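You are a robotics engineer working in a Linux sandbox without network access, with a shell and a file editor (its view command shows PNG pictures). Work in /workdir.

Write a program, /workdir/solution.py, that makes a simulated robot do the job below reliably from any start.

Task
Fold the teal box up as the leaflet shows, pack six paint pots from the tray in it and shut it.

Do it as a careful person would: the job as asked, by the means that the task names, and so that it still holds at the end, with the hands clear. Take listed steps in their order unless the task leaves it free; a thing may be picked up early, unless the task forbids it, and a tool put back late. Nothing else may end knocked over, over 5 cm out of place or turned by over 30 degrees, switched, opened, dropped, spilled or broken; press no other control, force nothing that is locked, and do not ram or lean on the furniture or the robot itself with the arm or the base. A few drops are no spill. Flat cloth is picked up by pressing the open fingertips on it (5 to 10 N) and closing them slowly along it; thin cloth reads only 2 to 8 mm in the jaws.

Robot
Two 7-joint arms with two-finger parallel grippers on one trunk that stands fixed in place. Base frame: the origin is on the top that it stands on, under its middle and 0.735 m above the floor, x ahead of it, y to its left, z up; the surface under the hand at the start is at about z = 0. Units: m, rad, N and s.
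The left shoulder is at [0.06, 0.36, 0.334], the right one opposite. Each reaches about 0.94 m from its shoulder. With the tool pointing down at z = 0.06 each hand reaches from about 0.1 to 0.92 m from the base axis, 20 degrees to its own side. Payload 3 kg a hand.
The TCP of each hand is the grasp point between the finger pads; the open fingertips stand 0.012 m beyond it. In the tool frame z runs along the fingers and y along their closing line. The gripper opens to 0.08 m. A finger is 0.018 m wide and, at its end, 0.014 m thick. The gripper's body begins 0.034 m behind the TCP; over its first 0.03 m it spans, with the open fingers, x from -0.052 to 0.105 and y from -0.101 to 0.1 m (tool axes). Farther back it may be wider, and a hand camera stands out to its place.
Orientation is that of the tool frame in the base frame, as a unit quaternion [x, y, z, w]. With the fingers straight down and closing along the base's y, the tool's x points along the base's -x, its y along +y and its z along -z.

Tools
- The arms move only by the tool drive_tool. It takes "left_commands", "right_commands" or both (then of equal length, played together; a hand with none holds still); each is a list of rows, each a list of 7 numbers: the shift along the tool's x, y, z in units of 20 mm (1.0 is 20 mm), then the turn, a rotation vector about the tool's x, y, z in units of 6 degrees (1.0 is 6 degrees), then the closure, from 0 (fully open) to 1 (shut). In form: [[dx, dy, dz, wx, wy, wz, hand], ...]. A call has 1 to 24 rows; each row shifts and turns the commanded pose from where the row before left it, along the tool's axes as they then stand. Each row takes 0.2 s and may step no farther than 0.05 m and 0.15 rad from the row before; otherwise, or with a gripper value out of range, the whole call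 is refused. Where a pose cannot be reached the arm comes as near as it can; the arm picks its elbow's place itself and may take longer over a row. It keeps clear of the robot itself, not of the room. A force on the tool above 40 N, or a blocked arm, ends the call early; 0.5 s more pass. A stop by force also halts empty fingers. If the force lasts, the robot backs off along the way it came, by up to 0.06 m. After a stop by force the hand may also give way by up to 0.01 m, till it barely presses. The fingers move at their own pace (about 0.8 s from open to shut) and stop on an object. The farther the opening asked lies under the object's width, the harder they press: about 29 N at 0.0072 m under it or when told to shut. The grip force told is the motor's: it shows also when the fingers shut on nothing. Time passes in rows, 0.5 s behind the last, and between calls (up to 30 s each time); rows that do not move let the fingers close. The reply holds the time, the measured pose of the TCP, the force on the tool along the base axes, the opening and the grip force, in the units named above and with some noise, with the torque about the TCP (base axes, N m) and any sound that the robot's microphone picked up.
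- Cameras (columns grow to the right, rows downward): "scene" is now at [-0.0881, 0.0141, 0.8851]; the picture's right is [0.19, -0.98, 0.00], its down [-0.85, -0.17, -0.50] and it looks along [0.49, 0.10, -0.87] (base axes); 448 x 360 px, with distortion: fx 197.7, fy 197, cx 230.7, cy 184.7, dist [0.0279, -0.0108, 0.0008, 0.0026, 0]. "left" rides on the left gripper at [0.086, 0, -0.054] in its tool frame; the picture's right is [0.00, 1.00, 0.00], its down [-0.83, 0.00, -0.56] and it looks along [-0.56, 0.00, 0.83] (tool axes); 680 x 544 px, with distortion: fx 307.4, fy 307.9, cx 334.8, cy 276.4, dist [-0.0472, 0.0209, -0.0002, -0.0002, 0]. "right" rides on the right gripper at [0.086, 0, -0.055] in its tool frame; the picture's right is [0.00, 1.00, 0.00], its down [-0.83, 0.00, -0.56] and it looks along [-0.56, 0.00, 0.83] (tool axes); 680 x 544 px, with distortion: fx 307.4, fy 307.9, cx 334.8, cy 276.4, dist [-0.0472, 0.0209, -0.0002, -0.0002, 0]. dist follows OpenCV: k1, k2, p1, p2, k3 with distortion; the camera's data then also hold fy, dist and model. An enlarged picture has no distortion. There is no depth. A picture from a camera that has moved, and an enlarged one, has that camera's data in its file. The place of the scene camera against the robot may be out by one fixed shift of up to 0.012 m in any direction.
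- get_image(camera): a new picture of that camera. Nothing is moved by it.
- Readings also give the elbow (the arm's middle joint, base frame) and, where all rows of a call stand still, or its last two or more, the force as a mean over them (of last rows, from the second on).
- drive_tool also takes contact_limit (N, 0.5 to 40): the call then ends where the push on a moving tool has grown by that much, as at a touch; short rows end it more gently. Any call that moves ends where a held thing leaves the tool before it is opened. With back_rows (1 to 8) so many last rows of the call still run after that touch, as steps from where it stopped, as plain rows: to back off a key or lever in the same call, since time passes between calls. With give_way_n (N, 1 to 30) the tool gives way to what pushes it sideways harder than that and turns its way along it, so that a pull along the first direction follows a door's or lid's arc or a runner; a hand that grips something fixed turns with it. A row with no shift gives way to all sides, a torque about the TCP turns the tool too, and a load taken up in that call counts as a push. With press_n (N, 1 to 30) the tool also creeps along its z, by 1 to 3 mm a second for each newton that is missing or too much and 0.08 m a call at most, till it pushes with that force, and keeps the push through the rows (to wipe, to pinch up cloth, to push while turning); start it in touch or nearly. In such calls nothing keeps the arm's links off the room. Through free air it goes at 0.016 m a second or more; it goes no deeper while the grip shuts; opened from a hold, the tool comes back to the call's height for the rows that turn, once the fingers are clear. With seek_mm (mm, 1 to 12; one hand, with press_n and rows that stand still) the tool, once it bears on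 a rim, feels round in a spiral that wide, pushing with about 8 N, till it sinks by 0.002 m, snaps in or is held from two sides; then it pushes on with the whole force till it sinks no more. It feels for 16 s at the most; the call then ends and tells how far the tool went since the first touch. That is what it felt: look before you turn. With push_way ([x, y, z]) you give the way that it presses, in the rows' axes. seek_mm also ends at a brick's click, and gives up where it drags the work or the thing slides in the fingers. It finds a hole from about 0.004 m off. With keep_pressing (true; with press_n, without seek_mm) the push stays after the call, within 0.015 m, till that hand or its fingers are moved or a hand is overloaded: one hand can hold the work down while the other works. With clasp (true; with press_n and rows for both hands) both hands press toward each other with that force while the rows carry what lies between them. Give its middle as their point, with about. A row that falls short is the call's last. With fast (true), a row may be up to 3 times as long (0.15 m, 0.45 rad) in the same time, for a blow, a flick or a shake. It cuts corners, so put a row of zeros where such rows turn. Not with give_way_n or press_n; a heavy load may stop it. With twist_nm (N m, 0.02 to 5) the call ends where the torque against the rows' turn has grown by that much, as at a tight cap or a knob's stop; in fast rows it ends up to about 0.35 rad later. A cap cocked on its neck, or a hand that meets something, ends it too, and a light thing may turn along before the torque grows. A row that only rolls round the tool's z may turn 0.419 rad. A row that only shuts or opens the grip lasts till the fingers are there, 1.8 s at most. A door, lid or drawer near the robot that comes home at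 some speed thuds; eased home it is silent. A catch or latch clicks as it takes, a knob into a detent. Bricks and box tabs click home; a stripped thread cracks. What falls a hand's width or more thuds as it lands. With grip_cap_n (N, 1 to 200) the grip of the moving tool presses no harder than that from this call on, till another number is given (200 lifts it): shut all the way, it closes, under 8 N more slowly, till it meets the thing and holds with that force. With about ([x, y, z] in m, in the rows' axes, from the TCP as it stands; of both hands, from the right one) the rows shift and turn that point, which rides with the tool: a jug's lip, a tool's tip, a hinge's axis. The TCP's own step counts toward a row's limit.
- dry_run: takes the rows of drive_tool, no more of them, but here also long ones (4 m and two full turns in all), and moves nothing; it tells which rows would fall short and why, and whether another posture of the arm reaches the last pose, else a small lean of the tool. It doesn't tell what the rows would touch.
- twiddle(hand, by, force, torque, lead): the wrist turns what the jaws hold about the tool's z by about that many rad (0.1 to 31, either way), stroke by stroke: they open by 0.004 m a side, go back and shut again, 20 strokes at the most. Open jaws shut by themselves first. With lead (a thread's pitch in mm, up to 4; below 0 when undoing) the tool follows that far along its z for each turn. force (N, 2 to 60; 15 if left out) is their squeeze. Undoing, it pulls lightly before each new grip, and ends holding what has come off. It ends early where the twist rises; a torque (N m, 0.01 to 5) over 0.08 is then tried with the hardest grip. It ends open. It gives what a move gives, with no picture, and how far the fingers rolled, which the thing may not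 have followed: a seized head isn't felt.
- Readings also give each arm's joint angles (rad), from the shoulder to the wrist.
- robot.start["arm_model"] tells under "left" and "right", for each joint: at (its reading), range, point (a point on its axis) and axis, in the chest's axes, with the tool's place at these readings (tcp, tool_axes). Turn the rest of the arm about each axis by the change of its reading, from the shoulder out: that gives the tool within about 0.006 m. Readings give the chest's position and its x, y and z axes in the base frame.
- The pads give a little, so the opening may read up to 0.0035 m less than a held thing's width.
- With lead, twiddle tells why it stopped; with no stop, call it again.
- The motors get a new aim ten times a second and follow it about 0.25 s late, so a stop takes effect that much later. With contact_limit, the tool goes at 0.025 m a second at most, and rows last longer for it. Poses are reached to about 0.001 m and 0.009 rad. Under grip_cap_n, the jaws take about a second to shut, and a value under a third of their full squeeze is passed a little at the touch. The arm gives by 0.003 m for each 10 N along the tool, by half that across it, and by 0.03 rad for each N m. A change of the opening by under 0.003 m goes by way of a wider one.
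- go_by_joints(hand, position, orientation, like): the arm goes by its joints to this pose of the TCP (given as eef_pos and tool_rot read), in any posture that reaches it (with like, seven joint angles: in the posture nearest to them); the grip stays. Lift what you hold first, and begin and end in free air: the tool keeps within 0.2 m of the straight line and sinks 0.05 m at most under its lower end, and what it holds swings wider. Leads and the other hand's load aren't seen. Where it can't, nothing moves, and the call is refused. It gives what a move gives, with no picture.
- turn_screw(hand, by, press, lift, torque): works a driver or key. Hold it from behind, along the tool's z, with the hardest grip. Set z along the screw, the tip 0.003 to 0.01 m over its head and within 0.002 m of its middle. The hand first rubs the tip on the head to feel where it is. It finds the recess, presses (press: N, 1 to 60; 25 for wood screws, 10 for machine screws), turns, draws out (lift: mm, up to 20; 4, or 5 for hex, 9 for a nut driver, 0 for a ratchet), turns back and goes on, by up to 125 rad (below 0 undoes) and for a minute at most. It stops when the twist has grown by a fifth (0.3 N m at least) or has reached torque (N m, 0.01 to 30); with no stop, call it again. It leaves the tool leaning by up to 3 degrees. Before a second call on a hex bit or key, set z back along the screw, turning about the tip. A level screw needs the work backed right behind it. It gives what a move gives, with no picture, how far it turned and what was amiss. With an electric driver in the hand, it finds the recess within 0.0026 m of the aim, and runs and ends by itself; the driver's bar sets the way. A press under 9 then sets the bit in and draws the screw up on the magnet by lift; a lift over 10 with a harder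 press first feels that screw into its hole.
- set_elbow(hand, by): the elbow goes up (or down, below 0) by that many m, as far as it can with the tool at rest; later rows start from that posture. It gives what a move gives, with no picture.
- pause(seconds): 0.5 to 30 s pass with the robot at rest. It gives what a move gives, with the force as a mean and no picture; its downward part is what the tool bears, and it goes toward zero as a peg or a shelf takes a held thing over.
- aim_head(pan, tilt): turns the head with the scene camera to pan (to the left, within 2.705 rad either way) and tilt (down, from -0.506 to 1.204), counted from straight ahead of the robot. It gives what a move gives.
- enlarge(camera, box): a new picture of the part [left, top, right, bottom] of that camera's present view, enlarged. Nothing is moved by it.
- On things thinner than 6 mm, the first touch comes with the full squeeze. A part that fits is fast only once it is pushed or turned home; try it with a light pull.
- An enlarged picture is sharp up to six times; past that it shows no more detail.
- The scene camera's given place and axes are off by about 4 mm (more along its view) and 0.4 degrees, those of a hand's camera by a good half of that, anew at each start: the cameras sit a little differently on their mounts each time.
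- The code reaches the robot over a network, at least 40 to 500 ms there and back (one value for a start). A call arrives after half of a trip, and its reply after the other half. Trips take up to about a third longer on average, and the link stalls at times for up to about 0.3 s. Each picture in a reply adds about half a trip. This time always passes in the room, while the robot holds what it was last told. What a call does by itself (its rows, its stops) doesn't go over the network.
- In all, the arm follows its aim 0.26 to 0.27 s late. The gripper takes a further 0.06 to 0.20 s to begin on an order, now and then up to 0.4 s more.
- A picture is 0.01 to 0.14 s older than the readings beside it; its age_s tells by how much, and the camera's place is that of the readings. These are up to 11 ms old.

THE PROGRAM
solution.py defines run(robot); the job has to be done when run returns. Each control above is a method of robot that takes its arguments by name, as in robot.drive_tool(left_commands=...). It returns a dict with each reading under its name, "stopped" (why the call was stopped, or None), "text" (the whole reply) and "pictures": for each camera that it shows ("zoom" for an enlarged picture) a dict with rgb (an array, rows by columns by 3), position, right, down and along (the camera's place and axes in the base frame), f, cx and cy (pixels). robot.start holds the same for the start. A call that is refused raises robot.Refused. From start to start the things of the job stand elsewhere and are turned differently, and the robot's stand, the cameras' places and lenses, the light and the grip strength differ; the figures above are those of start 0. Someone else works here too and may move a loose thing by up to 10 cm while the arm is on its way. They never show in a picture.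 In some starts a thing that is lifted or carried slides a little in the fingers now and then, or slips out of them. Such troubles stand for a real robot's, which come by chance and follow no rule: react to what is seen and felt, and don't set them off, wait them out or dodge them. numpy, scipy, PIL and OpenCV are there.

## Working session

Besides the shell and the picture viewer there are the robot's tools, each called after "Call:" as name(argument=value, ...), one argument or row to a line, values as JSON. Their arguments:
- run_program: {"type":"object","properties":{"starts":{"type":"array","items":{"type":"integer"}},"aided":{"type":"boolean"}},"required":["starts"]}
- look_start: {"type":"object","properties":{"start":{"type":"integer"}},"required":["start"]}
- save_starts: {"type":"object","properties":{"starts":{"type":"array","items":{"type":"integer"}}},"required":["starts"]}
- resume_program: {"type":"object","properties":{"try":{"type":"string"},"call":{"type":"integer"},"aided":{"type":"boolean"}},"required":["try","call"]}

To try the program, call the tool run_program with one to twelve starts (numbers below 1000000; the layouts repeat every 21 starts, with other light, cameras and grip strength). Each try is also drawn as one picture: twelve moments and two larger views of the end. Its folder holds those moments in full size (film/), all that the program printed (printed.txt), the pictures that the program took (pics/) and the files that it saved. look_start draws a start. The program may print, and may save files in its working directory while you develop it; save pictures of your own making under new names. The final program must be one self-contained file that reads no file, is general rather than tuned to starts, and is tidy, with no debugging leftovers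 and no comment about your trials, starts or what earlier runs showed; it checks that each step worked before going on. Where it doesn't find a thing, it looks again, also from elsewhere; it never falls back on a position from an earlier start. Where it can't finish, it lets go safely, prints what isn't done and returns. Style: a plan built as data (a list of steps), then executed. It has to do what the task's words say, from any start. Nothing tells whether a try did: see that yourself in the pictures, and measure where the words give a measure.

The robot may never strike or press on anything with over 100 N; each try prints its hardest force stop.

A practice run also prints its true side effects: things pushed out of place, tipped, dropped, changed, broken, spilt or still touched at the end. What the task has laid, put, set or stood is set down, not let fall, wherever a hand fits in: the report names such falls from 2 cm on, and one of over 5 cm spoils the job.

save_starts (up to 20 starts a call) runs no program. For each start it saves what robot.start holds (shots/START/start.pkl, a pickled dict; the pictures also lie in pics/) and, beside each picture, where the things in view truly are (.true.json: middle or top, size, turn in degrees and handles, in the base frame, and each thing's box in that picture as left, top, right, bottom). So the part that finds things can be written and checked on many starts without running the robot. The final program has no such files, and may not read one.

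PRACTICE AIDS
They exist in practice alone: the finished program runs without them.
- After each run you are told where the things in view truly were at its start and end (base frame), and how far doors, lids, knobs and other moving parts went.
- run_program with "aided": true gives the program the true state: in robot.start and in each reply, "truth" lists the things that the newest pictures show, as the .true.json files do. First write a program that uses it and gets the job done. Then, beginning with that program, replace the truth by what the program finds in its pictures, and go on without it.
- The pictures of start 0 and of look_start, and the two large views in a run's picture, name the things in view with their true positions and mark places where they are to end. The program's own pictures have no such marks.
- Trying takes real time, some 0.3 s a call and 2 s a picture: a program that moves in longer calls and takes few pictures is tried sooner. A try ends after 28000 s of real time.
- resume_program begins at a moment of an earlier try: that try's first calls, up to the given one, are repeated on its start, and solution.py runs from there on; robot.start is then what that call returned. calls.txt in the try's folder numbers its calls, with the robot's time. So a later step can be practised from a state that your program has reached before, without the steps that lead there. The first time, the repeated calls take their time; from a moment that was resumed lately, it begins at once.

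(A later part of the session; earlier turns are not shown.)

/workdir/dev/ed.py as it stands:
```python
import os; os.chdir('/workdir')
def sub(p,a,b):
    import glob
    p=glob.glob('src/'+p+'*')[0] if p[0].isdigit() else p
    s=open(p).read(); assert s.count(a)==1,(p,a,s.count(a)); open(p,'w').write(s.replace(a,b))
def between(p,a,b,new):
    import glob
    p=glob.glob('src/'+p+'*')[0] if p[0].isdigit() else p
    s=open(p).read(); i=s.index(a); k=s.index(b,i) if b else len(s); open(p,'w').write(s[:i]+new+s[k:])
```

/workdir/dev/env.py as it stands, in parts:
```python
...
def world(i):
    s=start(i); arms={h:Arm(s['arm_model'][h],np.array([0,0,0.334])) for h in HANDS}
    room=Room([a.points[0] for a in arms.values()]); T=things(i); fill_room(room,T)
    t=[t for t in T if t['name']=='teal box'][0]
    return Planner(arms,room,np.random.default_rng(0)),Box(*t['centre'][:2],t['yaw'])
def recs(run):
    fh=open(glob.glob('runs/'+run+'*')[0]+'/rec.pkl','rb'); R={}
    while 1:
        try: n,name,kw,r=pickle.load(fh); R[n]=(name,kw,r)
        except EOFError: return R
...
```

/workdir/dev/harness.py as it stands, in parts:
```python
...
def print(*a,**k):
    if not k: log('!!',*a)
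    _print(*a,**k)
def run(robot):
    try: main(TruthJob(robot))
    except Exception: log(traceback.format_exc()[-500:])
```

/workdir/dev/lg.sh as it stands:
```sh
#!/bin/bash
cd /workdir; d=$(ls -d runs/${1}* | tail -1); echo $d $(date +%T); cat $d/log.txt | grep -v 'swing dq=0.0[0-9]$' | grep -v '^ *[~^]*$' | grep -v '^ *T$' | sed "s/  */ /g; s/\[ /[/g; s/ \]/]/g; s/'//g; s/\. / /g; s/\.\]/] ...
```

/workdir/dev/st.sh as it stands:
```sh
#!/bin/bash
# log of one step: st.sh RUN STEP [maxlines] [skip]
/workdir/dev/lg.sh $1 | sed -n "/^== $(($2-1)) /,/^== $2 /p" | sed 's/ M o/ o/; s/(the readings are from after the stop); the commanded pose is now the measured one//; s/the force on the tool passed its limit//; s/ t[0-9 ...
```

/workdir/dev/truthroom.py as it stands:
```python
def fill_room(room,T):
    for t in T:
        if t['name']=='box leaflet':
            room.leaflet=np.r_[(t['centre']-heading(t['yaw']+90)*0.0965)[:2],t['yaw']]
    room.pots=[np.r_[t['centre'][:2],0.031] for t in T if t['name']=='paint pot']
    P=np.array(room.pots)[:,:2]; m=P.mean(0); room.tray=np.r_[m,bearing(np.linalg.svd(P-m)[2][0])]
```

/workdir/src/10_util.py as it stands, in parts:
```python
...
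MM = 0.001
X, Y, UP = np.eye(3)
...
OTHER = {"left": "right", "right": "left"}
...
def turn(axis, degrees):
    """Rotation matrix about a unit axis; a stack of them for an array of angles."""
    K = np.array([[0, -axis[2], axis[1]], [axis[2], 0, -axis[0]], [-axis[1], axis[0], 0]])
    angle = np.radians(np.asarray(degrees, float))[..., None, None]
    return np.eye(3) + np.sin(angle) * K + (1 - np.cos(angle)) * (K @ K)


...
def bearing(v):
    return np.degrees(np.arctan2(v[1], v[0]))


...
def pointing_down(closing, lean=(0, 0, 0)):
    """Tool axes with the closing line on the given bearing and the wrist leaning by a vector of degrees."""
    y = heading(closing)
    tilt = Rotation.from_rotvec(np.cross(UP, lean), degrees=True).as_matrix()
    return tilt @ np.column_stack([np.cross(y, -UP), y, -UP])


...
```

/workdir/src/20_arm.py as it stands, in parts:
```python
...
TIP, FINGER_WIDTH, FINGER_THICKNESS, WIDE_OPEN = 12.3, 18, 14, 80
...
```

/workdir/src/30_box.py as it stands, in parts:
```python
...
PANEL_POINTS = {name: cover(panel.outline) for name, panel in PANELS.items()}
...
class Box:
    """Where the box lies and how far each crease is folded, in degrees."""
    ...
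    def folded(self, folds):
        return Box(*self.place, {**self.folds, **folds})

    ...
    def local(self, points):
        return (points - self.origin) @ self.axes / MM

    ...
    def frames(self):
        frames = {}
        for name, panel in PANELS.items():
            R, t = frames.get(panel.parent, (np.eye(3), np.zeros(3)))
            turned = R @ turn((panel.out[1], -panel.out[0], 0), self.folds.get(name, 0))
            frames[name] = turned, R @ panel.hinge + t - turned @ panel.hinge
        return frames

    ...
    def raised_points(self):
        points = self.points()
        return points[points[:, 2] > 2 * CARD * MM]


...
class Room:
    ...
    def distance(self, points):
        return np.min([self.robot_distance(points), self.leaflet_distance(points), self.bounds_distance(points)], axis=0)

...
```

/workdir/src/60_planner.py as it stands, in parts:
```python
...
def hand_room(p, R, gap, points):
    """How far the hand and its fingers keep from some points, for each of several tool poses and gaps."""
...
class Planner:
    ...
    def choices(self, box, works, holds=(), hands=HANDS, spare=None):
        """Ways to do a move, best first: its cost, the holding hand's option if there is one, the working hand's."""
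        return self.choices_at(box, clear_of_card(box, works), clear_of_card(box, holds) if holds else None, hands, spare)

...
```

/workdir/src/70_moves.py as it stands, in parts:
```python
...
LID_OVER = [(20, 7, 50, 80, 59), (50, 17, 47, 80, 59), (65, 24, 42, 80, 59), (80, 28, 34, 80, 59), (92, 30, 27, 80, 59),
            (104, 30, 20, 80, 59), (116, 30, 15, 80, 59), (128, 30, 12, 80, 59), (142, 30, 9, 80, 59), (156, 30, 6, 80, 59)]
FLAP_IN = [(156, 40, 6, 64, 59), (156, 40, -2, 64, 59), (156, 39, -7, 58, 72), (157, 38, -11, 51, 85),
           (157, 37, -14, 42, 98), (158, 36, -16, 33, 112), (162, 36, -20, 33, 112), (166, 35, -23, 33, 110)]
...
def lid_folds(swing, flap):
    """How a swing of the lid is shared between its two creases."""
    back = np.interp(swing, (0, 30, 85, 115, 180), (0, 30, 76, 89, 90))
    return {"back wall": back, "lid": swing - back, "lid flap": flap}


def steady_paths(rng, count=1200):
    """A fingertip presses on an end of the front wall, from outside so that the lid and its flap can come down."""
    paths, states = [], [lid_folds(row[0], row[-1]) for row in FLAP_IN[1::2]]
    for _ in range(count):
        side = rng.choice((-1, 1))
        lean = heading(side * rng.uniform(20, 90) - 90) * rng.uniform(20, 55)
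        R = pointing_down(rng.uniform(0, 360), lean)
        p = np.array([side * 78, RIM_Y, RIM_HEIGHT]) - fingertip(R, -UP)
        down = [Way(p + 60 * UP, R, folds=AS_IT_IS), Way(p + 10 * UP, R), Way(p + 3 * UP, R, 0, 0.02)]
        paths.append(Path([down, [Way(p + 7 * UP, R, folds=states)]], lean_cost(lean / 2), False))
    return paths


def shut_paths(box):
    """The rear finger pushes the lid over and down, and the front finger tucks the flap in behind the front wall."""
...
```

```bash
cd /workdir; python3 - <<'EOF'
exec(open('/workdir/dev/env.py').read())
import subprocess
for s in (42,43,44,45,48,50,52,54,55,56,58):
    d='089_start%d'%s; S=[eval(l) for l in open('runs/'+d+'/states.txt')]; R=recs(d)
    def truth(n0):
        F={}
        for n in sorted(R):
            if n>n0: break
            r=R[n][2]
            if isinstance(r,dict):
                for t in r.get('truth') or []:
                    if 'now' in t: F[t['name'][9:]]=t['now']
        return F
    n=S[27][0]; F=truth(n); B=S[27][1]['folds']
    o=subprocess.run(['dev/st.sh',d,'28','60'],capture_output=True,text=True).stdout.split('\n')
    i=[k for k,l in enumerate(o) if 'gap80' in l][0]
    print(s,n,'flap17 %.0f'%truth(S[17][0])['lid flap'],*['%.0f/%.0f'%(F[k],B[k]) for k in ('lid flap','back wall','lid','left lid wing','right lid wing')],o[i-1][4:-5],o[i][4:-6])
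EOF
python3 - <<'EOF'
from PIL import Image
im=Image.open('/workdir/runs/089_start42/film.png'); print(im.size)
EOF
ls runs/089_start42/film
```

```text
42 916 flap17 58 58/59 19/19 -0/0 90/90 90/91  r c1.06 p[-90 -67] cam59 lean[-15 -26]  l c1.87 p[42 239] cam-8 lean[10 43]
43 931 flap17 56 56/59 18/18 -1/0 98/98 90/91  r c1.37 p[-91 -67] cam52 lean[-25 -33]  l c2.48 p[40 240] cam-0 lean[-0 44]
44 804 flap17 57 57/59 18/18 -1/0 90/90 89/90  r c1.23 p[-88 -67] cam-139 lean[-18 -30]  l c2.06 p[40 240] cam-0 lean[-0 44]
45 875 flap17 58 58/59 19/18 -1/0 90/90 88/90  r c1.06 p[-91 -69] cam59 lean[-17 -31]  l c1.80 p[42 239] cam-8 lean[10 43]
48 875 flap17 58 57/59 20/19 -0/0 91/91 88/89  r c1.08 p[-90 -69] cam-134 lean[-18 -35]  l c1.66 p[42 239] cam-8 lean[10 43]
50 796 flap17 60 59/61 19/18 -1/0 90/90 90/91  r c1.20 p[-90 -67] cam-135 lean[-23 -30]  l c0.76 p[40 239] cam-0 lean[-0 44]
52 936 flap17 56 56/58 19/18 -1/-0 94/94 89/90  r c1.14 p[-90 -67] cam-134 lean[-23 -29]  l c0.98 p[40 240] cam-0 lean[-0 44]
54 886 flap17 61 61/62 19/18 -1/0 90/90 89/90  r c1.40 p[-89 -66] cam-134 lean[-21 -28]  l c1.00 p[40 240] cam-0 lean[-0 44]
55 900 flap17 63 62/64 18/18 -1/0 91/90 90/91  r c1.16 p[-90 -67] cam48 lean[-21 -30]  l c0.83 p[40 240] cam-0 lean[-0 44]
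56 882 flap17 61 61/63 18/17 -1/-0 89/89 87/88  r c1.11 p[-89 -68] cam-137 lean[-18 -34]  l c0.80 p[40 241] cam-0 lean[-0 44]
58 937 flap17 55 55/56 19/18 -1/-0 92/92 89/90  r c1.23 p[-89 -67] cam-144 lean[-24 -30]  l c0.77 p[40 240] cam-0 lean[-0 44]
(1280, 1000)
00_0s.png
01_91s.png
02_314s.png
03_527s.png
04_784s.png
05_984s.png
06_1164s.png
07_1315s.png
08_1462s.png
09_1532s.png
10_1699s.png
11_1755s.png
```

```bash
cd /workdir; cat > dev/shut.py <<'EOF'
exec(open('/workdir/dev/env.py').read())
for d in sys.argv[1:]:
    R=recs(d); F={}; b=None; k=0
    f=glob.glob('runs/'+d+'*')[0]+'/states.txt'; S=[eval(l) for l in open(f)] if os.path.exists(f) else []
    n0=S[27][0] if len(S)>27 else 0
    print(d)
    for n in sorted(R):
        name,kw,r=R[n]
        if not isinstance(r,dict): continue
        now={}
        for t in r.get('truth') or []:
            if 'now' in t: now[t['name'][9:]]=t['now']
            if t['name']=='teal box': b=Box(*t['centre'][:2],t['yaw']); tilt=t['tilt']
        if n<=n0 or name!='drive_tool': continue
        k+=1
        if k<5 or k>18: continue
        h='left' if 'left_commands' in kw else 'right'; f=np.array(r.get(h+'_mean force',r[h+'_force']))@b.axes; p=b.local(np.array(r[h+'_eef_pos']))
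        print(n,h[0],'%.0f %.0f %.0f'%tuple(p),'F%.0f %.0f %.0f'%tuple(f),'o%.0f h%.0f'%(r[h+'_opening']*1e3,r[OTHER[h]+'_force'][2]),'|',*['%.0f'%now[x] if x in now else '-' for x in ('back wall','lid','lid flap','left lid wing','right lid wing')],'t%d'%tilt if tilt else '')
EOF
python3 dev/shut.py 089_start44 089_start48 089_start58; ls runs/089_start44/pics | grep -E '^(8[0-9][0-9]|9[0-9][0-9]).*png' | tr '\n' ' ' | cut -c1-900
```

```text
089_start44
819 l 40 114 191 F0 1 0 o79 h11 | - 9 57 - 89 
820 l 40 -58 117 F2 1 5 o79 h13 | - 65 -31 90 89 
821 l 40 -41 112 F0 -1 2 o64 h13 | - 70 -28 90 89 
822 l 40 -43 109 F-2 1 9 o64 h9 | - 70 -16 90 89 
823 l 40 -44 108 F-6 -0 18 o58 h12 | - 70 -8 90 89 
824 l 40 -47 103 F1 -2 2 o52 h11 | - 72 -7 90 89 
825 l 41 -50 103 F2 -3 2 o43 h10 | - 73 -10 90 89 
826 l 41 -54 102 F2 -2 2 o34 h12 | - 75 -18 90 89 
827 l 42 -57 94 F2 -2 1 o34 h13 | - - -18 90 89 
828 l 40 -60 85 F0 0 1 o33 h12 | - - -18 90 89 
829 r -88 -67 76 F0 -1 -0 o0 h1 | - 81 -18 90 89 
830 r -104 -88 107 F-0 1 0 o0 h1 | - 81 -18 - 89 
831 l 39 -74 70 F1 -1 2 o56 h0 | - 89 -36 - 89 
832 l 39 -72 129 F-1 1 1 o56 h0 | - 70 -6 90 89 
089_start48
889 l 42 -60 117 F0 1 1 o80 h13 | - 65 57 91 88 
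890 l 41 -44 112 F-1 0 1 o64 h12 | - 65 57 91 88 
891 l 40 -46 106 F-1 -0 1 o64 h12 | - 67 64 91 88 
892 l 40 -45 104 F-0 -2 0 o58 h12 | - 72 71 91 88 
893 l 40 -43 101 F0 -1 1 o51 h11 | - 73 83 91 88 
894 l 40 -40 102 F-1 -3 2 o43 h13 | - 73 100 91 88 
895 l 40 -39 100 F-0 -1 2 o32 h12 | - 74 122 91 88 
896 l 41 -42 93 F-2 -1 2 o32 h12 | - 77 121 90 88 
897 l 41 -46 84 F-2 0 0 o34 h12 | - 80 115 90 88 
898 r -91 -69 75 F-0 -0 0 o0 h1 | - 80 115 90 88 
899 r -102 -93 104 F1 0 0 o0 h1 | - 80 115 - 88 
900 l 41 -58 69 F-0 0 1 o56 h-0 | - 93 87 - 88 
901 l 41 -58 127 F-0 1 -0 o56 h0 | - 93 87 - 88 
905 l 41 -58 161 F-1 -0 0 o56 h-0 | - 93 87 90 - 
089_start58
953 l 40 113 192 F-0 1 1 o80 h11 | - 8 55 92 89 
954 l 40 -61 116 F1 0 0 o80 h11 | - 65 55 92 89 
955 l 40 -45 111 F-0 0 1 o64 h11 | - 65 55 92 89 
956 l 40 -46 107 F0 -0 1 o64 h11 | - 66 60 92 89 
957 l 40 -45 105 F-2 -0 1 o58 h11 | - 71 67 92 89 
958 l 41 -44 102 F0 -1 0 o51 h11 | - 73 77 92 89 
959 l 39 -44 103 F-1 -2 2 o42 h12 | - 73 91 92 89 
960 l 41 -42 102 F0 -2 2 o32 h12 | - 74 108 92 89 
961 l 41 -49 93 F-1 -2 1 o33 h12 | - 77 101 91 88 
962 l 41 -52 85 F-1 -2 1 o33 h12 | - 80 98 90 88 
963 r -88 -67 77 F1 -1 0 o0 h1 | - 81 93 90 88 
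964 r -106 -89 108 F0 0 0 o0 h0 | - 81 93 90 88 
965 l 41 -66 69 F0 -1 1 o56 h1 | - 92 87 - 88 
966 l 39 -66 129 F-0 -0 -1 o56 h0 | - 92 87 90 88 
800_left.png 801_zoom.png 802_zoom.png 803_left.png 804_zoom.png 805_zoom.png 806_left.png 810_scene.png 811_zoom.png 812_left.png 817_scene.png 818_zoom.png 819_left.png 824_zoom.png 825_left.png 826_zoom.png 827_zoom.png 828_left.png 829_zoom.png 830_zoom.png 831_left.png 836_scene.png 837_zoom.png 838_left.png 843_scene.png 844_zoom.png 845_left.png 850_zoom.png 851_left.png 852_zoom.png 853_zoom.png 854_left.png 863_scene.png 864_zoom.png 865_left.png 866_right.png 883_zoom.png 884_left.png 885_right.png 894_scene.png 895_zoom.png 896_zoom.png 897_zoom.png 898_zoom.png 906_scene.png 907_zoom.png 908_left.png 909_right.png 918_scene.png 919_zoom.png 920_zoom.png 921_zoom.png 922_zoom.png 929_scene.png 930_zoom.png 931_left.png 932_right.png 942_scene.png 943_zoom.png 944_zoom.png 945_zoom.png 946_zoom.png 952_scene.png 953_zoom.png 954_left.png 955_right.png 965_scene.png 966_zoom.png
```

```bash
cd /workdir; cat src/20_arm.py | sed -n 1,75p; sed -n 1,175p src/60_planner.py
```

```text
# ---------------------------------------------------------------- shape and kinematics of the arms

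TIP, FINGER_WIDTH, FINGER_THICKNESS, WIDE_OPEN = 12.3, 18, 14, 80
HAND_BLOCKS = np.array([                    # opposite corners in the tool frame
    [(-19, -101, -50), (19, 101, -34)], [(-28, -102, -100), (28, 102, -50)], [(-52, -18, -80), (-26, 18, -43)],
    [(73, -22, -84), (111, 22, -46)], [(0, -15, -110), (100, 15, -76)], [(-42, -42, -300), (42, 42, -100)]], float)
HAND_BALLS = np.array(                      # centre and radius in the tool frame
    [[0, y, -67, 33] for y in (-74, -37, 0, 37, 74)]
    + [[-33, 0, -62, 25], [92, 0, -65, 27], [58, 0, -90, 20], [0, -60, -128, 30], [0, 60, -128, 30],
       [0, 0, -125, 46], [0, 0, -165, 47], [0, 0, -207, 49], [0, 0, -250, 49]]) * MM
FINGER_BALLS = [(7, 5, 13), (10, -8, 14), (14, -20, 16), (15, -32, 18)]       # outward from the pad, along the tool, radius


def finger_blocks(gap):
    pad = gap / 2
    one = np.array([[(-9, pad, -5), (9, pad + 14, TIP)], [(-10, pad, -15), (10, pad + 19, -5)],
                    [(-10, pad, -34), (10, pad + 25, -15)]])
    return np.sort(np.concatenate([one, one * (1, -1, 1)]), axis=1)


def corners(blocks):
    return np.array([c for low, high in blocks for c in itertools.product(*zip(low, high))])


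def finger_corners(gaps):
    shut = corners(finger_blocks(0))
    return shut + gaps[:, None, None] * (corners(finger_blocks(1)) - shut)


def fingertip(R, way, gap=0, side=None):
    """The point of the fingertips (or of one side's) that lies farthest along a direction, from the TCP."""
    points = np.array([(sx * x, sy * (gap / 2 + y), z) for x, z in ((6.5, TIP), (9, TIP - 2.5)) for sx in (-1, 1)
                       for y in (0, FINGER_THICKNESS) for sy in ((side,) if side else (-1, 1))]) @ R.T
    reach = points @ way
    return points[reach > reach.max() - 0.1].mean(0)


def angle_about(axis, u, v):
    return np.arctan2(np.cross(u, v) @ axis, np.sum(u * v, -1) - (u @ axis) * (v @ axis))


def angles_about(outer, inner, u, v, sign):
    """Angles about two axes at right angles that take u to v."""
    along_outer, along_inner = v @ outer, u @ inner
    rest = np.sum(v * v, -1) - along_outer ** 2 - along_inner ** 2
    across = sign * np.sqrt(np.where(rest < 0, np.nan, rest))
    between = sum(a[..., None] * b for a, b in
                  ((along_outer, outer), (along_inner, inner), (across, np.cross(outer, inner))))
    return angle_about(outer, between, v), angle_about(inner, u, between)


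def apply(R, v):
    return (R @ v[..., None])[..., 0]


def inverse(R):
    return np.swapaxes(R, -1, -2)


class Arm:
    """Kinematics of one arm for whole batches of joint angles, and its shape as a set of balls."""

    def __init__(self, model, chest):
        self.at = np.array(model["at"])
        self.low, self.high = np.array(model["range"]).T
        self.points = np.array(model["point"]) + chest
        self.axes = unit(model["axis"])
        self.tcp = np.array(model["tcp"]) + chest
        self.tool = np.array(model["tool_axes"]).T
        shoulder, _, upper, elbow, wrist = self.points[:5]
        up = unit(upper - shoulder)
        fore = self.axes[4] * np.sign(self.axes[4] @ (wrist - elbow))
        inward = -np.sign(shoulder[1]) * self.axes[5]           # the arms are mirror images


# ---------------------------------------------------------------- choosing postures and routes

PARKED = {"left": (0.36, 0.50, 0.31), "right": (0.36, -0.48, 0.31)}
WRIST_FROM_BASE, PALM_FROM_BASE = 0.25, 0.153   # the robot keeps a wrist so far from its own base, a palm from the other
WORKBENCH = (0.16, -0.02, -110), (0.44, 0.34, 30)       # the range of places at which the box is worked on
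FOLDED_ELBOW = 2.83                             # it does not go by its joints to a posture with the elbow bent more

# Lists of ways in the box's frame, from free air to free air, and whether the fingers may touch raised card on them.
Path = namedtuple("Path", "legs cost touches", defaults=(True,))
Option = namedtuple("Option", "cost hand path q")       # q: the joints at each way that names its folds


def key_ways(path):
    return [way for leg in path.legs for way in leg if way.folds]


def penalty(room, least, plenty):
    return np.where(room >= least, (np.maximum(plenty - room, 0) / (plenty - least)) ** 2, np.inf)


def blocks_room(p, R, blocks, points):
    """How far the blocks of a tool keep from points on the middle of a card, for each of several tool poses."""
    if not len(points):
        return np.ones(len(p))
    local = ((points - p[:, None]) @ R / MM).astype(np.float32)
    room = np.min([block_distance(local, low, high).min(1) for low, high in blocks.astype(np.float32)], axis=0)
    return (room - CARD / 2) * MM


def hand_room(p, R, gap, points):
    """How far the hand and its fingers keep from some points, for each of several tool poses and gaps."""
    room = blocks_room(p, R, HAND_BLOCKS, points)
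    for width in np.unique(gap):
        alike = (gap == width) & (room > 0)
        room[alike] = np.minimum(room[alike], blocks_room(p[alike], R[alike], finger_blocks(width), points))
    return room


def poses(box, ways):
    p, R, gap = (np.array(column) for column in list(zip(*ways))[:3])
    return box.world(p), box.axes @ R, gap


def rated(paths, cost_of):
    """The paths whose ways are all possible, with the cost of the worst way added to each."""
    worst = np.zeros(len(paths))
    for ways in zip(*map(key_ways, paths)):
        alive = np.flatnonzero(np.isfinite(worst))
        if len(alive):
            worst[alive] = np.maximum(worst[alive], cost_of([ways[i] for i in alive]))
    return [path._replace(cost=path.cost + cost) for path, cost in zip(paths, worst) if cost < np.inf]


def clear_of_card(box, paths):
    """The paths on which the hand does not run into the box itself, wherever that lies."""
    def cost_of(ways):
        p, R, gap = poses(box, ways)
        points = np.concatenate([box.folded(folds).raised_points() for folds in ways[0].folds])
        return penalty(blocks_room(p, R, HAND_BLOCKS, points) if paths[0].touches else hand_room(p, R, gap, points), 0.0005, 0.008)

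    return rated(paths, cost_of)


def unlike(options, tried):
    return [option for option in options if option.hand != tried.hand or length(option.q[0] - tried.q[0]) > 0.3]


class Planner:
    def __init__(self, arms, room, rng):
        self.arms, self.room, self.rng = arms, room, rng
        self.whim = 0                   # random cost added to each path, so that a new try goes another way
        self.radius = arms["left"].radius
        link = arms["left"].link
        self.inner, self.moving, self.outer = link < 3, link > 1, link > 4
        self.wrist, self.palm = np.argmin(length(arms["left"].centre - arms["left"].points[4])), np.argmax(link == 6) + np.arange(1, 4)
        self.apart = np.add.outer(self.radius, self.radius)
        self.parked = {}
        for hand in HANDS:
            q = arms[hand].postures(np.array([PARKED[hand]]), pointing_down(90)[None])[0]
            self.parked[hand] = q[np.argmin(abs(q[:, [0, 2, 4]]).sum(1))]

    def between(self, a, b):
        """Least gap between each set of balls in a and each set in b."""
        gaps = spatial.distance.cdist(a.reshape(-1, 3), b.reshape(-1, 3)).reshape(*a.shape[:2], *b.shape[:2])
        return (gaps - self.apart[:, None]).min((1, 3))

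    def berth(self, option, other):
        """How far an arm keeps, all along its path, from the other one in a given posture."""
        return self.between(self.arms[option.hand].balls(option.q), self.arms[OTHER[option.hand]].balls(other[None])).min()

    def hiders(self, joints, gaps, camera):
        """Balls, each as centre and radius, around all of the robot that can stand in a camera's way."""
        balls = [(0, 0, 0.04, 0.055), (0.045, 0, 0.09, 0.035), (-0.05, 0, 0.09, 0.035)]
        for hand, arm in self.arms.items():
            (p,), (R,) = arm.tool_pose(joints[hand][None])
            balls += [(*arm.points[0][:2], z, 0.075) for z in (0.04, 0.12, 0.2)]
            balls += [(*p + R @ (0, side * (gaps[hand] / 2 + y), z) * MM, radius * MM)
                      for side in (-1, 1) for y, z, radius in FINGER_BALLS]
            if hand == camera:
                balls += [(*p + R @ (0, y, -55) * MM, 0.029) for y in range(-100, 101, 20)]
            else:
                balls += list(np.column_stack([arm.balls(joints[hand][None])[0], np.maximum(1.1 * arm.radius, 0.058 * (arm.link == 4))]))
        return np.array(balls)

    def arm_rooms(self, hand, q):
        """How far the arm keeps from the room, from itself and from what the robot forbids."""
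        balls = self.arms[hand].balls(q)
        room = (self.room.distance(balls[:, self.moving]) - self.radius[self.moving]).min(1)
        own = length(balls[:, self.outer, None] - balls[:, None, self.inner]) - self.radius[self.inner]
        wrist = length((balls[:, self.wrist] - self.arms[hand].points[0])[:, :2]) - WRIST_FROM_BASE
        palm = length((balls[:, self.palm] - self.arms[OTHER[hand]].points[0])[..., :2]).min(1) - PALM_FROM_BASE
        return [room, (own.min(2) - self.radius[self.outer]).min(1), wrist, palm]

    def strain(self, hand, q):
        arm = self.arms[hand]
        cost = penalty(arm.slack(q), 0.04, 0.3) + penalty(q[:, 3], 0.75, 1.2) + 0.08 * abs(q[:, 4]) + 0.03 * abs(q[:, 2])
        cost += penalty(length(np.sin(q[:, [1, 5]])), 0.12, 0.25)       # shoulder and wrist both straight
        good = np.isfinite(cost)
        cost[good] += penalty(np.min(self.arm_rooms(hand, q[good]), axis=0), 0.008, 0.045)
        return cost

    def room_cost(self, box, ways, pots):
        """How near the hand comes to the things around in each of several poses, whichever arm takes it there."""
        p, R, gap = poses(box, ways)
        body, tips = (p[:, None] + blocks * MM @ inverse(R) for blocks in (corners(HAND_BLOCKS), finger_corners(gap)))
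        rooms = [self.room.tray_distance(body), self.room.tray_distance(tips), self.room.distance(tips) - 0.003,
                 body[..., 2] - CARD * MM, np.maximum(TABLE_LEFT - tips[..., 1], tips[..., 2] - 0.01)]
        return penalty(np.minimum(np.hstack(rooms).min(1), hand_room(p, R, gap, pots)), 0.0005, 0.008)

    def options(self, box, paths, hands=HANDS, spare=None):
        """The paths that a hand can follow, each in its best postures, cheapest first."""
        pots, keep = self.room.pot_points(spare), max(2, 300 // (len(paths) + 1))
        paths = rated(paths, lambda ways: self.room_cost(box, ways, pots))
        if not paths:
            return []
        base = [path.cost + self.whim * self.rng.random() for path in paths]
        P, R = (np.array([[way[k] for way in key_ways(path)] for path in paths]) for k in (0, 1))
        P, R, found = box.world(P), box.axes @ R, []
        for hand in hands:
            q, index = self.arms[hand].postures(P[:, 0], R[:, 0])
            cost = np.where(q[:, 3] < FOLDED_ELBOW, self.strain(hand, q), np.inf)
            order = np.lexsort((cost, index))
            rank = np.arange(len(order)) - np.searchsorted(index[order], index[order])
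            order = order[(rank < keep) & np.isfinite(cost[order])]
            Q, index, cost = [q[order]], index[order], cost[order]
            for t in range(1, P.shape[1]):
                Q.append(self.arms[hand].follow(np.where(np.isfinite(cost)[:, None], Q[-1], np.nan), P[index, t], R[index, t]))
                cost = np.maximum(cost, self.strain(hand, Q[-1]))
            cost += 0.2 * np.ptp(np.array(Q)[..., 4], axis=0)
            found += [Option(c + base[i], hand, paths[i], q) for c, i, q in zip(cost, index, np.stack(Q, 1)) if c < np.inf]
        return sorted(found, key=lambda option: option.cost)

    def choices(self, box, works, holds=(), hands=HANDS, spare=None):
        """Ways to do a move, best first: its cost, the holding hand's option if there is one, the working hand's."""
        return self.choices_at(box, clear_of_card(box, works), clear_of_card(box, holds) if holds else None, hands, spare)

    def easiest_place(self, box, works, holds=()):
        """The place near the box's own at which a move is easiest, if there is any."""
        works, holds = clear_of_card(box, works), clear_of_card(box, holds)[:200] if holds else None
        works = [works[i] for i in self.rng.permutation(len(works))[:50]]
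        boxes = [box.moved(place) for place in self.rng.uniform(*WORKBENCH, (5000, 3))]
        points, least, best = box.local(box.points())[::3], np.inf, None
        for there in sorted(boxes, key=box.gone):
            effort = 4 * box.gone(there)
            if effort > least - 0.7:
                break
            if self.room.card_distance(there.world(points)).min() > 0.012:
                cost = effort + next(self.choices_at(there, works, holds), [np.inf])[0]
                least, best = (cost, there.place) if cost < least else (least, best)
        return best

    def choices_at(self, box, works, holds, hands=HANDS, spare=None):
        works = self.options(box, works, hands, spare)
```

```bash
cd /workdir; sed -n 175,261p src/60_planner.py; python3 - <<'EOF'
exec(open('/workdir/dev/env.py').read())
for s in (42,43,44,45,48,50,52,54,55,56,58):
    d='089_start%d'%s; S=[eval(l) for l in open('runs/'+d+'/states.txt')]; R=recs(d)
    n=min(n for n in R if n>S[27][0] and R[n][1].get('press_n')==12); r=R[n][2]
    t=[t for t in r['truth'] if t['name']=='teal box'][0]; b=Box(*t['centre'][:2],t['yaw'],S[27][1]['folds'])
    p=np.array([r['right_eef_pos']]); Rm=Rotation.from_quat([r['right_tool_rot']]).as_matrix()
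    print(s,*['%4.0f'%(hand_room(p,Rm,np.array([0]),b.folded(lid_folds(w,58)).raised_points())[0]/MM) for w in (110,120,128,135,142,149,156)])
EOF
```

```text
        works = self.options(box, works, hands, spare)
        if holds is not None and works:
            holds = self.options(box, holds, {OTHER[work.hand] for work in works})
            for least in (0.012, 0.016, 0.022, 0.03):
                cost, hold, work = self.pair(works, holds, least)
                if cost < np.inf:
                    yield cost, hold, work
                    works, holds = unlike(works, work), unlike(holds, hold)
        else:
            works = [work._replace(cost=work.cost + penalty(self.berth(work, self.parked[OTHER[work.hand]]), 0.008, 0.045))
                     for work in works[:500]]
            works = sorted((work for work in works if work.cost < np.inf), key=lambda work: work.cost)
            for _ in range(6):
                if works:
                    yield works[0].cost, works[0]
                    works = unlike(works, works[0])

    def pair(self, works, holds, least):
        """The cheapest working and holding option whose arms keep so far apart."""
        bound, found = np.inf, (None, None)
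        for hand in HANDS:
            theirs = [option for option in holds if option.hand != hand][:900]
            if not theirs:
                continue
            balls = self.arms[OTHER[hand]].balls(np.array([option.q[-1] for option in theirs]))
            for work in [option for option in works if option.hand == hand][:120]:
                cost, crowding = work.cost + np.array([option.cost for option in theirs]), np.zeros(len(theirs))
                for pose in self.arms[hand].balls(work.q)[::-1]:
                    alive = cost + crowding < bound
                    if alive.any():
                        crowding[alive] = np.maximum(crowding[alive], penalty(self.between(pose[None], balls[alive])[0], least, 0.045))
                best = np.argmin(cost + crowding)
                if cost[best] + crowding[best] < bound:
                    bound, found = cost[best] + crowding[best], (theirs[best], work)
        return bound, *found

    def route(self, hand, start, goal, other, points, gap, direct):
        """Postures that lead from start to goal by straight joint moves, or None. other: the other arm's joints."""
        arm, other = self.arms[hand], self.arms[OTHER[hand]].balls(other[None])
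        blocks = np.concatenate([HAND_BLOCKS, finger_blocks(gap), [[(-20, -20, 0), (20, 20, 30)]]])

        def rooms(q):
            p, R = arm.tool_pose(q)
            balls, body = arm.balls(q), p[:, None] + corners(blocks) * MM @ inverse(R)
            leaflet = np.minimum((self.room.leaflet_distance(balls) - self.radius).min(1), self.room.leaflet_distance(body).min(1))
            return np.column_stack([self.between(balls, other)[:, 0], leaflet - 0.015, body[..., 2].min(1) - 0.03,
                                    blocks_room(p, R, blocks, points), *self.arm_rooms(hand, q)])

        ends = rooms(np.array([start, goal]))
        least = np.minimum(ends.min(0) - 0.003, 0.022)
        if ends[1, 0] < 0.005:
            return None

        def clear(a, b):
            q = np.linspace(a, b, 3 + int(length(b - a) / 0.07))
            p = arm.tool_pose(q)[0]
            return (length(p - np.linspace(p[0], p[-1], len(p))).max() < 0.17 and p[:, 2].min() > p[[0, -1], 2].min() - 0.035
                    and (rooms(q) > least).all())

        if direct and clear(start, goal):
            return [goal]
        p, R = arm.tool_pose(np.array([start, goal]))
        rng = self.rng
        end = rng.integers(2, size=80)
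        lifted = arm.follow(np.array([start, goal])[end], p[end] + rng.uniform((-0.1, -0.15, 0), (0.1, 0.15, 0.2), (80, 3)), R[end])
        between = start + rng.uniform(0, 1, (400, 1)) * (goal - start) + rng.normal(0, 0.4, (400, 7))
        nodes = np.vstack([lifted, between])
        nodes = nodes[(arm.slack(nodes) > 0.08) & (nodes[:, 3] < FOLDED_ELBOW)]
        nodes = nodes[(rooms(nodes) > np.maximum(least, 0.01)).all(1) & (arm.tool_pose(nodes)[1][:, 2, 2] < -0.6)]
        nodes = np.vstack([start, goal, nodes[:150]])
        cost = spatial.distance.cdist(nodes, nodes) + 0.5
        cost[0, 1], checked = np.inf, set()
        for _ in range(300):
            before = csgraph.dijkstra(cost, indices=0, return_predecessors=True)[1]
            if before[1] < 0:
                break
            chain = [1]
            while chain[0]:
                chain.insert(0, before[chain[0]])
            for edge in zip(chain, chain[1:]):
                if edge not in checked and not clear(*nodes[list(edge)]):
                    cost[edge] = np.inf
                    break
                checked.add(edge)
            else:
                return list(nodes[chain[1:]])
        return None
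42   -1  -15  -15   -7   -1   -1   -1
43   -1   -1   -1   -1   -1   -1   -1
44    0    0    0    0    0    0    0
45   -0  -12   -9   -0   -0   -0   -0
48   -1   -1   -1   -1   -1   -1   -1
50   -1   -1   -1   -1   -1   -1   -1
52   -1   -1   -1   -1   -1   -1   -1
54   -0   -0   -0   -0   -0   -0   -0
55    1  -11   -9    1    1    1    1
56   -1   -1   -1   -1   -1   -1   -1
58   -1   -1   -1   -1   -1   -1   -1
```

```bash
cd /workdir; cat > dev/lidgeo.py <<'EOF'
exec(open('/workdir/dev/env.py').read())
def at(swing, back, lean, gap, flap, x=40, half=90, side=0):
    R, t = Box(0, 0, 0, lid_folds(swing, flap)).frames()["lid"]
    tool = turn(X, -lean) @ pointing_down(half, side * X)
    along = R @ Y if swing > 90 - lean else turn(X, -lean) @ UP
    tip = R @ (x, 270.5, 0) + t - back * along
    return tip - TIP * tool[:, 2] - gap / 2 * tool[:, 1] * np.sign(tool[1, 1]), tool
def show(T):
  for w in range(20,157,8):
    row=[np.interp(w,*np.array(T).T[[0,k]]) for k in range(1,5)]; p,R=at(w,*row); out=[]
    for flap in (50,55,60):
        F=Box(0,0,0,lid_folds(w,flap)).frames(); 
        tip=(F['lid flap'][0]@(40,312.5,0)+F['lid flap'][1]-p)@R; out.append('%5.1f'%(tip[2]+34))
    end=(F['lid'][0]@(40,270.5,0)+F['lid'][1]-p)@R
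    print(w,'back %.0f lean %.0f'%tuple(row[:2]),np.round(p[1:]),'tip-palm',*out,'tipy %.0f'%tip[1],'end y %.0f depth %.0f'%(end[1],TIP-end[2]))
if __name__=='__main__': show(LID_OVER)
EOF
python3 dev/lidgeo.py
```

```text
20 back 7 lean 50 [238. 100.] tip-palm   1.6   3.4   5.6 tipy 13 end y 40 depth 7
28 back 10 lean 49 [224. 123.] tip-palm   1.9   4.1   6.6 tipy 9 end y 40 depth 10
36 back 12 lean 48 [208. 144.] tip-palm   2.7   5.3   8.1 tipy 5 end y 40 depth 12
44 back 15 lean 48 [190. 161.] tip-palm   4.0   6.9  10.0 tipy 2 end y 40 depth 15
52 back 18 lean 46 [170. 175.] tip-palm   5.4   8.5  11.8 tipy -3 end y 37 depth 18
60 back 22 lean 44 [147. 184.] tip-palm   5.6   8.9  12.3 tipy -7 end y 35 depth 21
68 back 25 lean 40 [124. 191.] tip-palm   6.3   9.7  13.3 tipy -10 end y 32 depth 24
76 back 27 lean 36 [100. 195.] tip-palm   7.5  11.0  14.6 tipy -13 end y 30 depth 25
84 back 29 lean 32 [ 76. 196.] tip-palm   9.2  12.8  16.4 tipy -16 end y 28 depth 26
92 back 30 lean 27 [ 54. 194.] tip-palm  11.3  14.9  18.5 tipy -18 end y 25 depth 26
100 back 30 lean 22 [ 33. 190.] tip-palm  14.6  18.3  21.9 tipy -19 end y 24 depth 25
108 back 30 lean 18 [ 13. 185.] tip-palm  18.8  22.5  26.1 tipy -21 end y 22 depth 24
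116 back 30 lean 15 [ -6. 177.] tip-palm  23.8  27.5  31.2 tipy -22 end y 20 depth 23
124 back 30 lean 13 [-21. 168.] tip-palm  30.5  34.2  37.8 tipy -24 end y 18 depth 20
132 back 30 lean 11 [-34. 157.] tip-palm  37.6  41.1  44.6 tipy -24 end y 16 depth 18
140 back 30 lean 9 [-46. 145.] tip-palm  44.9  48.3  51.7 tipy -24 end y 14 depth 15
148 back 30 lean 8 [-56. 131.] tip-palm  52.2  55.5  58.6 tipy -23 end y 13 depth 12
156 back 30 lean 6 [-64. 116.] tip-palm  59.5  62.5  65.5 tipy -21 end y 11 depth 9
```

```bash
cd /workdir; python3 - <<'EOF'
exec(open('/workdir/dev/env.py').read())
pl,_=world(0)
for s in (42,43,44,45,48,50,52,54,55,56,58):
    d='089_start%d'%s; S=[eval(l) for l in open('runs/'+d+'/states.txt')]; R=recs(d)
    n=min(n for n in R if n>S[27][0] and R[n][1].get('press_n')==12); r=R[n][2]
    t=[t for t in r['truth'] if t['name']=='teal box'][0]; b=Box(*t['centre'][:2],t['yaw'],S[27][1]['folds'])
    p=np.array([r['right_eef_pos']]); Rm=Rotation.from_quat([r['right_tool_rot']]).as_matrix()
    balls=pl.arms['right'].balls(np.array([r['right_joint angles']]))[0]; o=[];o2=[]
    for w in (80,95,110,120,128,135,142,149,156):
        bb=b.folded(lid_folds(w,58)); F=bb.frames()['lid flap']; P=bb.world(PANEL_POINTS['lid flap']@F[0].T+F[1])
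        o.append('%4.0f'%(hand_room(p,Rm,np.array([0]),P)[0]/MM)); o2.append('%4.0f'%((spatial.distance.cdist(P,balls)-pl.radius).min()/MM))
    print(s,*o,'|',*o2)
    if s in (44,48,58):
        for k in (n+1,n+2):
            r=R[k][2]; Rl=Rotation.from_quat(r['left_tool_rot']).as_matrix(); T={t['name'][9:]:t for t in r['truth']}
            f=T['lid flap']; piv=np.array(f['pivot']); tip=2*np.array(f['centre'])-piv
            print('   ',len(R[k][1]['left_commands']),'end',((piv-r['left_eef_pos'])@Rl/MM).round(),'tip',((tip-r['left_eef_pos'])@Rl/MM).round(),T['lid']['now'])
EOF
```

```text
42   97   52    8  -15  -15   -6    3    1    5 |   98   50    4  -20  -18   -9    4    7   16
43  113   65   23   -1    1    7   18   14   10 |  120   70   23   -2   -1    8   17   20   22
44  158  114   69   42   23    7    1    9    6 |  160  117   70   41   20    6    4    9   17
    24 end [-39. -29. -12.] tip [-40.  11. -21.] 8.9
    18 end [-40.  -9.   2.] tip [-41.  19. -31.] 65.0
45  103   59   17  -12   -9    1   10    6    6 |  107   58   10  -15  -11   -1    9   12   17
48  165  121   78   52   32   14    4   14    9 |  170  124   78   49   29   16   11   15   20
    24 end [-42. -30.  -3.] tip [-43.  11. -14.] 8.4
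    18 end [-41.  -8.  11.] tip [-37.  26.  38.] 64.6
50  159  116   74   49   29   11    6   12    8 |  164  118   73   45   26   14   12   15   20
52  158  115   73   48   28   10    5   12    9 |  163  117   72   44   25   14   12   15   19
54  156  113   70   45   25    8    2   10    8 |  160  114   69   41   22   10    8   11   16
55  107   60   15  -11   -9    1   12   11    8 |  114   64   15  -14  -11    2   12   17   21
56  162  117   74   47   28   10    3   11    6 |  167  121   74   45   25   11    8   13   20
58  155  116   72   47   28   11    5   14    8 |  159  119   73   45   25   13   10   14   20
    24 end [-39. -30. -12.] tip [-40.  12. -23.] 8.5
    18 end [-40. -10.   4.] tip [-41.  26.  27.] 64.7
```

```bash
cd /workdir; python3 - <<'EOF'
exec(open('/workdir/dev/ed.py').read())
sub('70','''    paths, states = [], [lid_folds(row[0], row[-1]) for row in FLAP_IN[1::2]]
''','''    paths, states = [], [lid_folds(swing, 30) for swing in range(114, 157, 6)] + [lid_folds(156, 59), lid_folds(160, 85)]
''')
EOF
cat > dev/shutplan.py <<'EOF'
exec(open('/workdir/dev/env.py').read())
pl,_=world(0)
for s in map(int,sys.argv[1:]):
    d='089_start%d'%s; S=[eval(l) for l in open('runs/'+d+'/states.txt')][27][1]
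    pl.room.leaflet=np.array(S['leaflet']); pl.room.tray=np.array(S['tray']); pl.room.pots=[np.array(p) for p in S['pots']]
    b=Box(*S['place'],S['folds']); t=time.time()
    c=next(pl.choices(b,shut_paths(b),steady_paths(pl.rng)),None)
    def f(o):
        w=o.path.legs[:2][-1][0]; return '%s c%.2f p%s cam%.0f lean%s'%(o.hand[0],o.cost,np.round(w.p[:2]),bearing(w.R[:,0]),np.round(np.degrees(-w.R[:2,2])))
    print(s,b.place,c and ('%.2f'%c[0],f(c[1]),f(c[2])),'%.0fs'%(time.time()-t),flush=True)
EOF
python3 dev/shutplan.py 42 43 44 45 48 & python3 dev/shutplan.py 50 52 54 55 56 58; wait
```

```text
42 [ 0.306  0.112 -3.644] ('2.91', 'r c1.04 p[-90. -68.] cam-132 lean[-23. -35.]', 'l c1.87 p[ 42. 239.] cam-8 lean[10. 43.]') 3s
50 [ 0.369  0.122 -2.604] ('1.75', 'r c0.99 p[-89. -66.] cam-141 lean[-26. -29.]', 'l c0.76 p[ 40. 239.] cam-0 lean[-0. 44.]') 3s
43 [ 0.308  0.161 -3.681] ('4.20', 'r c1.19 p[-91. -70.] cam-123 lean[-17. -35.]', 'l c2.48 p[ 40. 240.] cam-0 lean[-0. 44.]') 3s
52 [ 0.293  0.147 -3.541] None 3s
44 [ 0.314  0.147 -3.772] ('3.51', 'r c1.44 p[-88. -67.] cam-143 lean[-26. -37.]', 'l c2.06 p[ 40. 240.] cam-0 lean[-0. 44.]') 3s
54 [ 0.356  0.13  -4.585] ('2.59', 'r c1.16 p[-90. -69.] cam-125 lean[-19. -37.]', 'l c1.00 p[ 40. 240.] cam-0 lean[-0. 44.]') 3s
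45 [ 0.31   0.124 -3.226] ('3.03', 'r c1.22 p[-89. -66.] cam-133 lean[-24. -35.]', 'l c1.80 p[ 42. 239.] cam-8 lean[10. 43.]') 3s
55 [ 0.306  0.104 -5.599] None 3s
48 [ 0.322  0.144 -1.98 ] ('2.80', 'r c1.13 p[-90. -66.] cam50 lean[-29. -36.]', 'l c1.66 p[ 42. 239.] cam-8 lean[10. 43.]') 3s
56 [ 0.373  0.123 -2.865] ('1.78', 'r c0.72 p[-91. -69.] cam-125 lean[-21. -33.]', 'l c0.80 p[ 40. 241.] cam-0 lean[-0. 44.]') 3s
58 [ 0.373  0.12  -2.124] ('2.19', 'r c1.42 p[-88. -64.] cam-145 lean[-28. -22.]', 'l c0.77 p[ 40. 240.] cam-0 lean[-0. 44.]') 3s
```

```bash
cd /workdir; cat > dev/latches.py <<'EOF'
exec(open('/workdir/dev/env.py').read())
for d in sorted(glob.glob('runs/%s_*'%sys.argv[1])):
    R=recs(d[5:]); ns=[n for n in sorted(R) if R[n][1].get('press_n')==30]; c=[n for n in sorted(R) if isinstance(R[n][2],dict) and 'click' in str(R[n][2].get('heard',''))]
    print(d[9:],'first',ns[:1],'pushes',len(ns),[(n,R[n][2]['heard']) for n in c])
EOF
python3 dev/latches.py 089; sed -i 's/    n0=min.*/    n0=min([n for n in R if R[n][1].get("press_n")==30] or [0])-12/' dev/latch.py; python3 dev/latch.py 089_start47 34
```

```text
start42 first [396] pushes 2 [(397, 'click, click')]
start43 first [450] pushes 5 [(455, 'click, click')]
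start44 first [371] pushes 5 [(376, 'click, click')]
start45 first [422] pushes 1 [(422, 'click, click')]
start47 first [474] pushes 200 []
start48 first [409] pushes 1 [(409, 'click, click')]
start50 first [415] pushes 5 [(420, 'click, click')]
start52 first [441] pushes 5 [(446, 'click, click')]
start54 first [449] pushes 5 [(463, 'click, click')]
start55 first [450] pushes 1 [(450, 'click, click')]
start56 first [414] pushes 25 [(479, 'click, click')]
start58 first [532] pushes 5 [(537, 'click, click')]
462 l p12 -0 90.8 54.2 F3 11 o40.8 g0 | 35.8 22.5 S41.0 90.4 90.2 73 73  
463 r p 1 -83.1 86.9 F-1 1 o36.4 g1 | 14.8 76.9 S105.8 90.4 90.2 75 75  
464 r p -2 -72.8 54.6 F-0 2 o21.5 g0 | 19.5 103.1 S136.7 90.4 90.2 95 95  
465 r p -2 -74.5 54.5 F-1 3 o0.0 g24 | 19.4 106.6 S140.4 90.4 90.2 99 99  
466 l p12 1 89.6 53.9 F3 11 o40.4 g0 | 19.4 106.8 S140.6 90.4 90.2 99 99  
467 r p -2 -66.2 53.9 F-0 2 o23.7 g0 | 11.8 108.7 S140.5 90.4 90.2 88 88  
468 r p -2 -64.6 29.2 F1 4 o24.1 g0 | 0.5 134.7 S168.6 90.4 90.2 98 98  
469 r p -1 -68.3 29.0 F2 4 o0.2 g27 | 2.8 136.1 S168.9 90.4 90.2 107 100  
470 l p6.0 1 91.9 58.8 F5 13 o50.4 g0 | 3.6 136.5 S169.1 90.4 90.2 100 100  
471 r p -1 -59.4 28.3 F1 2 o17.1 g0 | 3.4 137.0 S169.6 90.4 90.2 100 100  
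472 r p5 -2 -58.6 26.0 F-0 4 o17.1 g0 | 3.8 139.1 S171.7 90.4 90.2 104 104  
473 r p3 -2 -59.2 25.7 F-1 3 o6.1 g0 | 9.3 140.0 S172.0 90.4 90.2 112 112  
474 r p30 -2 -59.2 16.4 F-3 31 o6.7 g1 | 1.0 151.5 S180.3 90.4 90.2 110 110  
475 r p30 -2 -57.5 16.4 F0 30 o9.9 g0 | 0.5 151.7 S180.3 90.4 90.2 110 110  
476 r p30 -1 -54.6 16.5 F4 30 o16.6 g0 | 0.4 151.7 S180.3 90.4 90.2 110 110  
477 r p16 -1 -59.6 17.1 F-8 17 o6.2 g5 | 0.9 151.7 S180.2 90.4 90.2 110 110  
478 r p30 -1 -59.7 16.7 F-5 29 o6.2 g3 | 0.8 151.8 S180.3 90.4 90.2 110 110  
479 r p30 -1 -58.3 16.5 F0 30 o9.5 g0 | 0.3 151.8 S180.3 90.4 90.2 110 110  
480 r p2 -2 -56.0 18.5 F1 3 o17.3 g0 | 1.1 151.7 S180.2 90.4 90.2 111 111  
481 l p12 -0 109.2 52.1 F3 10 o50.4 g0 | 1.2 151.7 S180.2 90.4 90.2 112 111  
482 r p -3 -55.6 18.3 F-2 3 o24.7 g1 | 1.4 151.6 S180.1 90.4 90.2 112 112  
483 r p -1 -54.5 27.7 F1 -1 o24.4 g0 | 2.5 151.2 S179.8 90.4 90.2 112 112  
484 r p -2 -58.3 27.8 F1 0 o0.2 g23 | 2.9 150.6 S179.2 90.4 90.2 112 112  
485 l p6.0 -1 113.0 52.1 F2 5 o54.4 g0 | 3.7 149.8 S178.4 90.4 90.2 112 112  
486 r p 0 -49.9 27.8 F1 0 o16.4 g0 | 2.2 141.8 S167.2 90.4 90.2 100 100  
487 r p5 0 -50.0 15.3 F-0 2 o16.8 g0 | 3.8 106.7 S126.6 90.4 90.2 81 80  
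488 r p3 0 -49.5 15.3 F1 3 o6.0 g0 | 3.8 106.6 S126.6 90.4 90.2 81 79  
489 r p30 0 -49.4 14.8 F-3 28 o6.0 g0 | 3.5 106.9 S126.9 90.4 90.2 81 79  
490 r p30 1 -49.2 14.8 F1 29 o8.0 g0 | 3.1 107.1 S127.2 90.4 90.2 81 79  
491 r p30 1 -48.7 15.3 F1 3 o10.4 g0 | 3.9 106.3 S126.6 90.4 90.2 76 76  STOP
492 r p16 1 -48.4 15.2 F-1 16 o6.6 g1 | 3.3 106.2 S126.5 90.4 90.2 73 73  
493 r p30 -0 -47.9 15.0 F-1 31 o6.6 g1 | 3.1 106.4 S126.7 90.4 90.2 73 73  
494 r p30 0 -48.0 15.0 F1 31 o6.6 g0 | 2.7 106.5 S126.8 90.4 90.2 73 73  
495 r p2 -0 -50.1 15.6 F1 2 o16.8 g0 | 2.2 105.2 S125.4 90.4 90.2 73 73  
```

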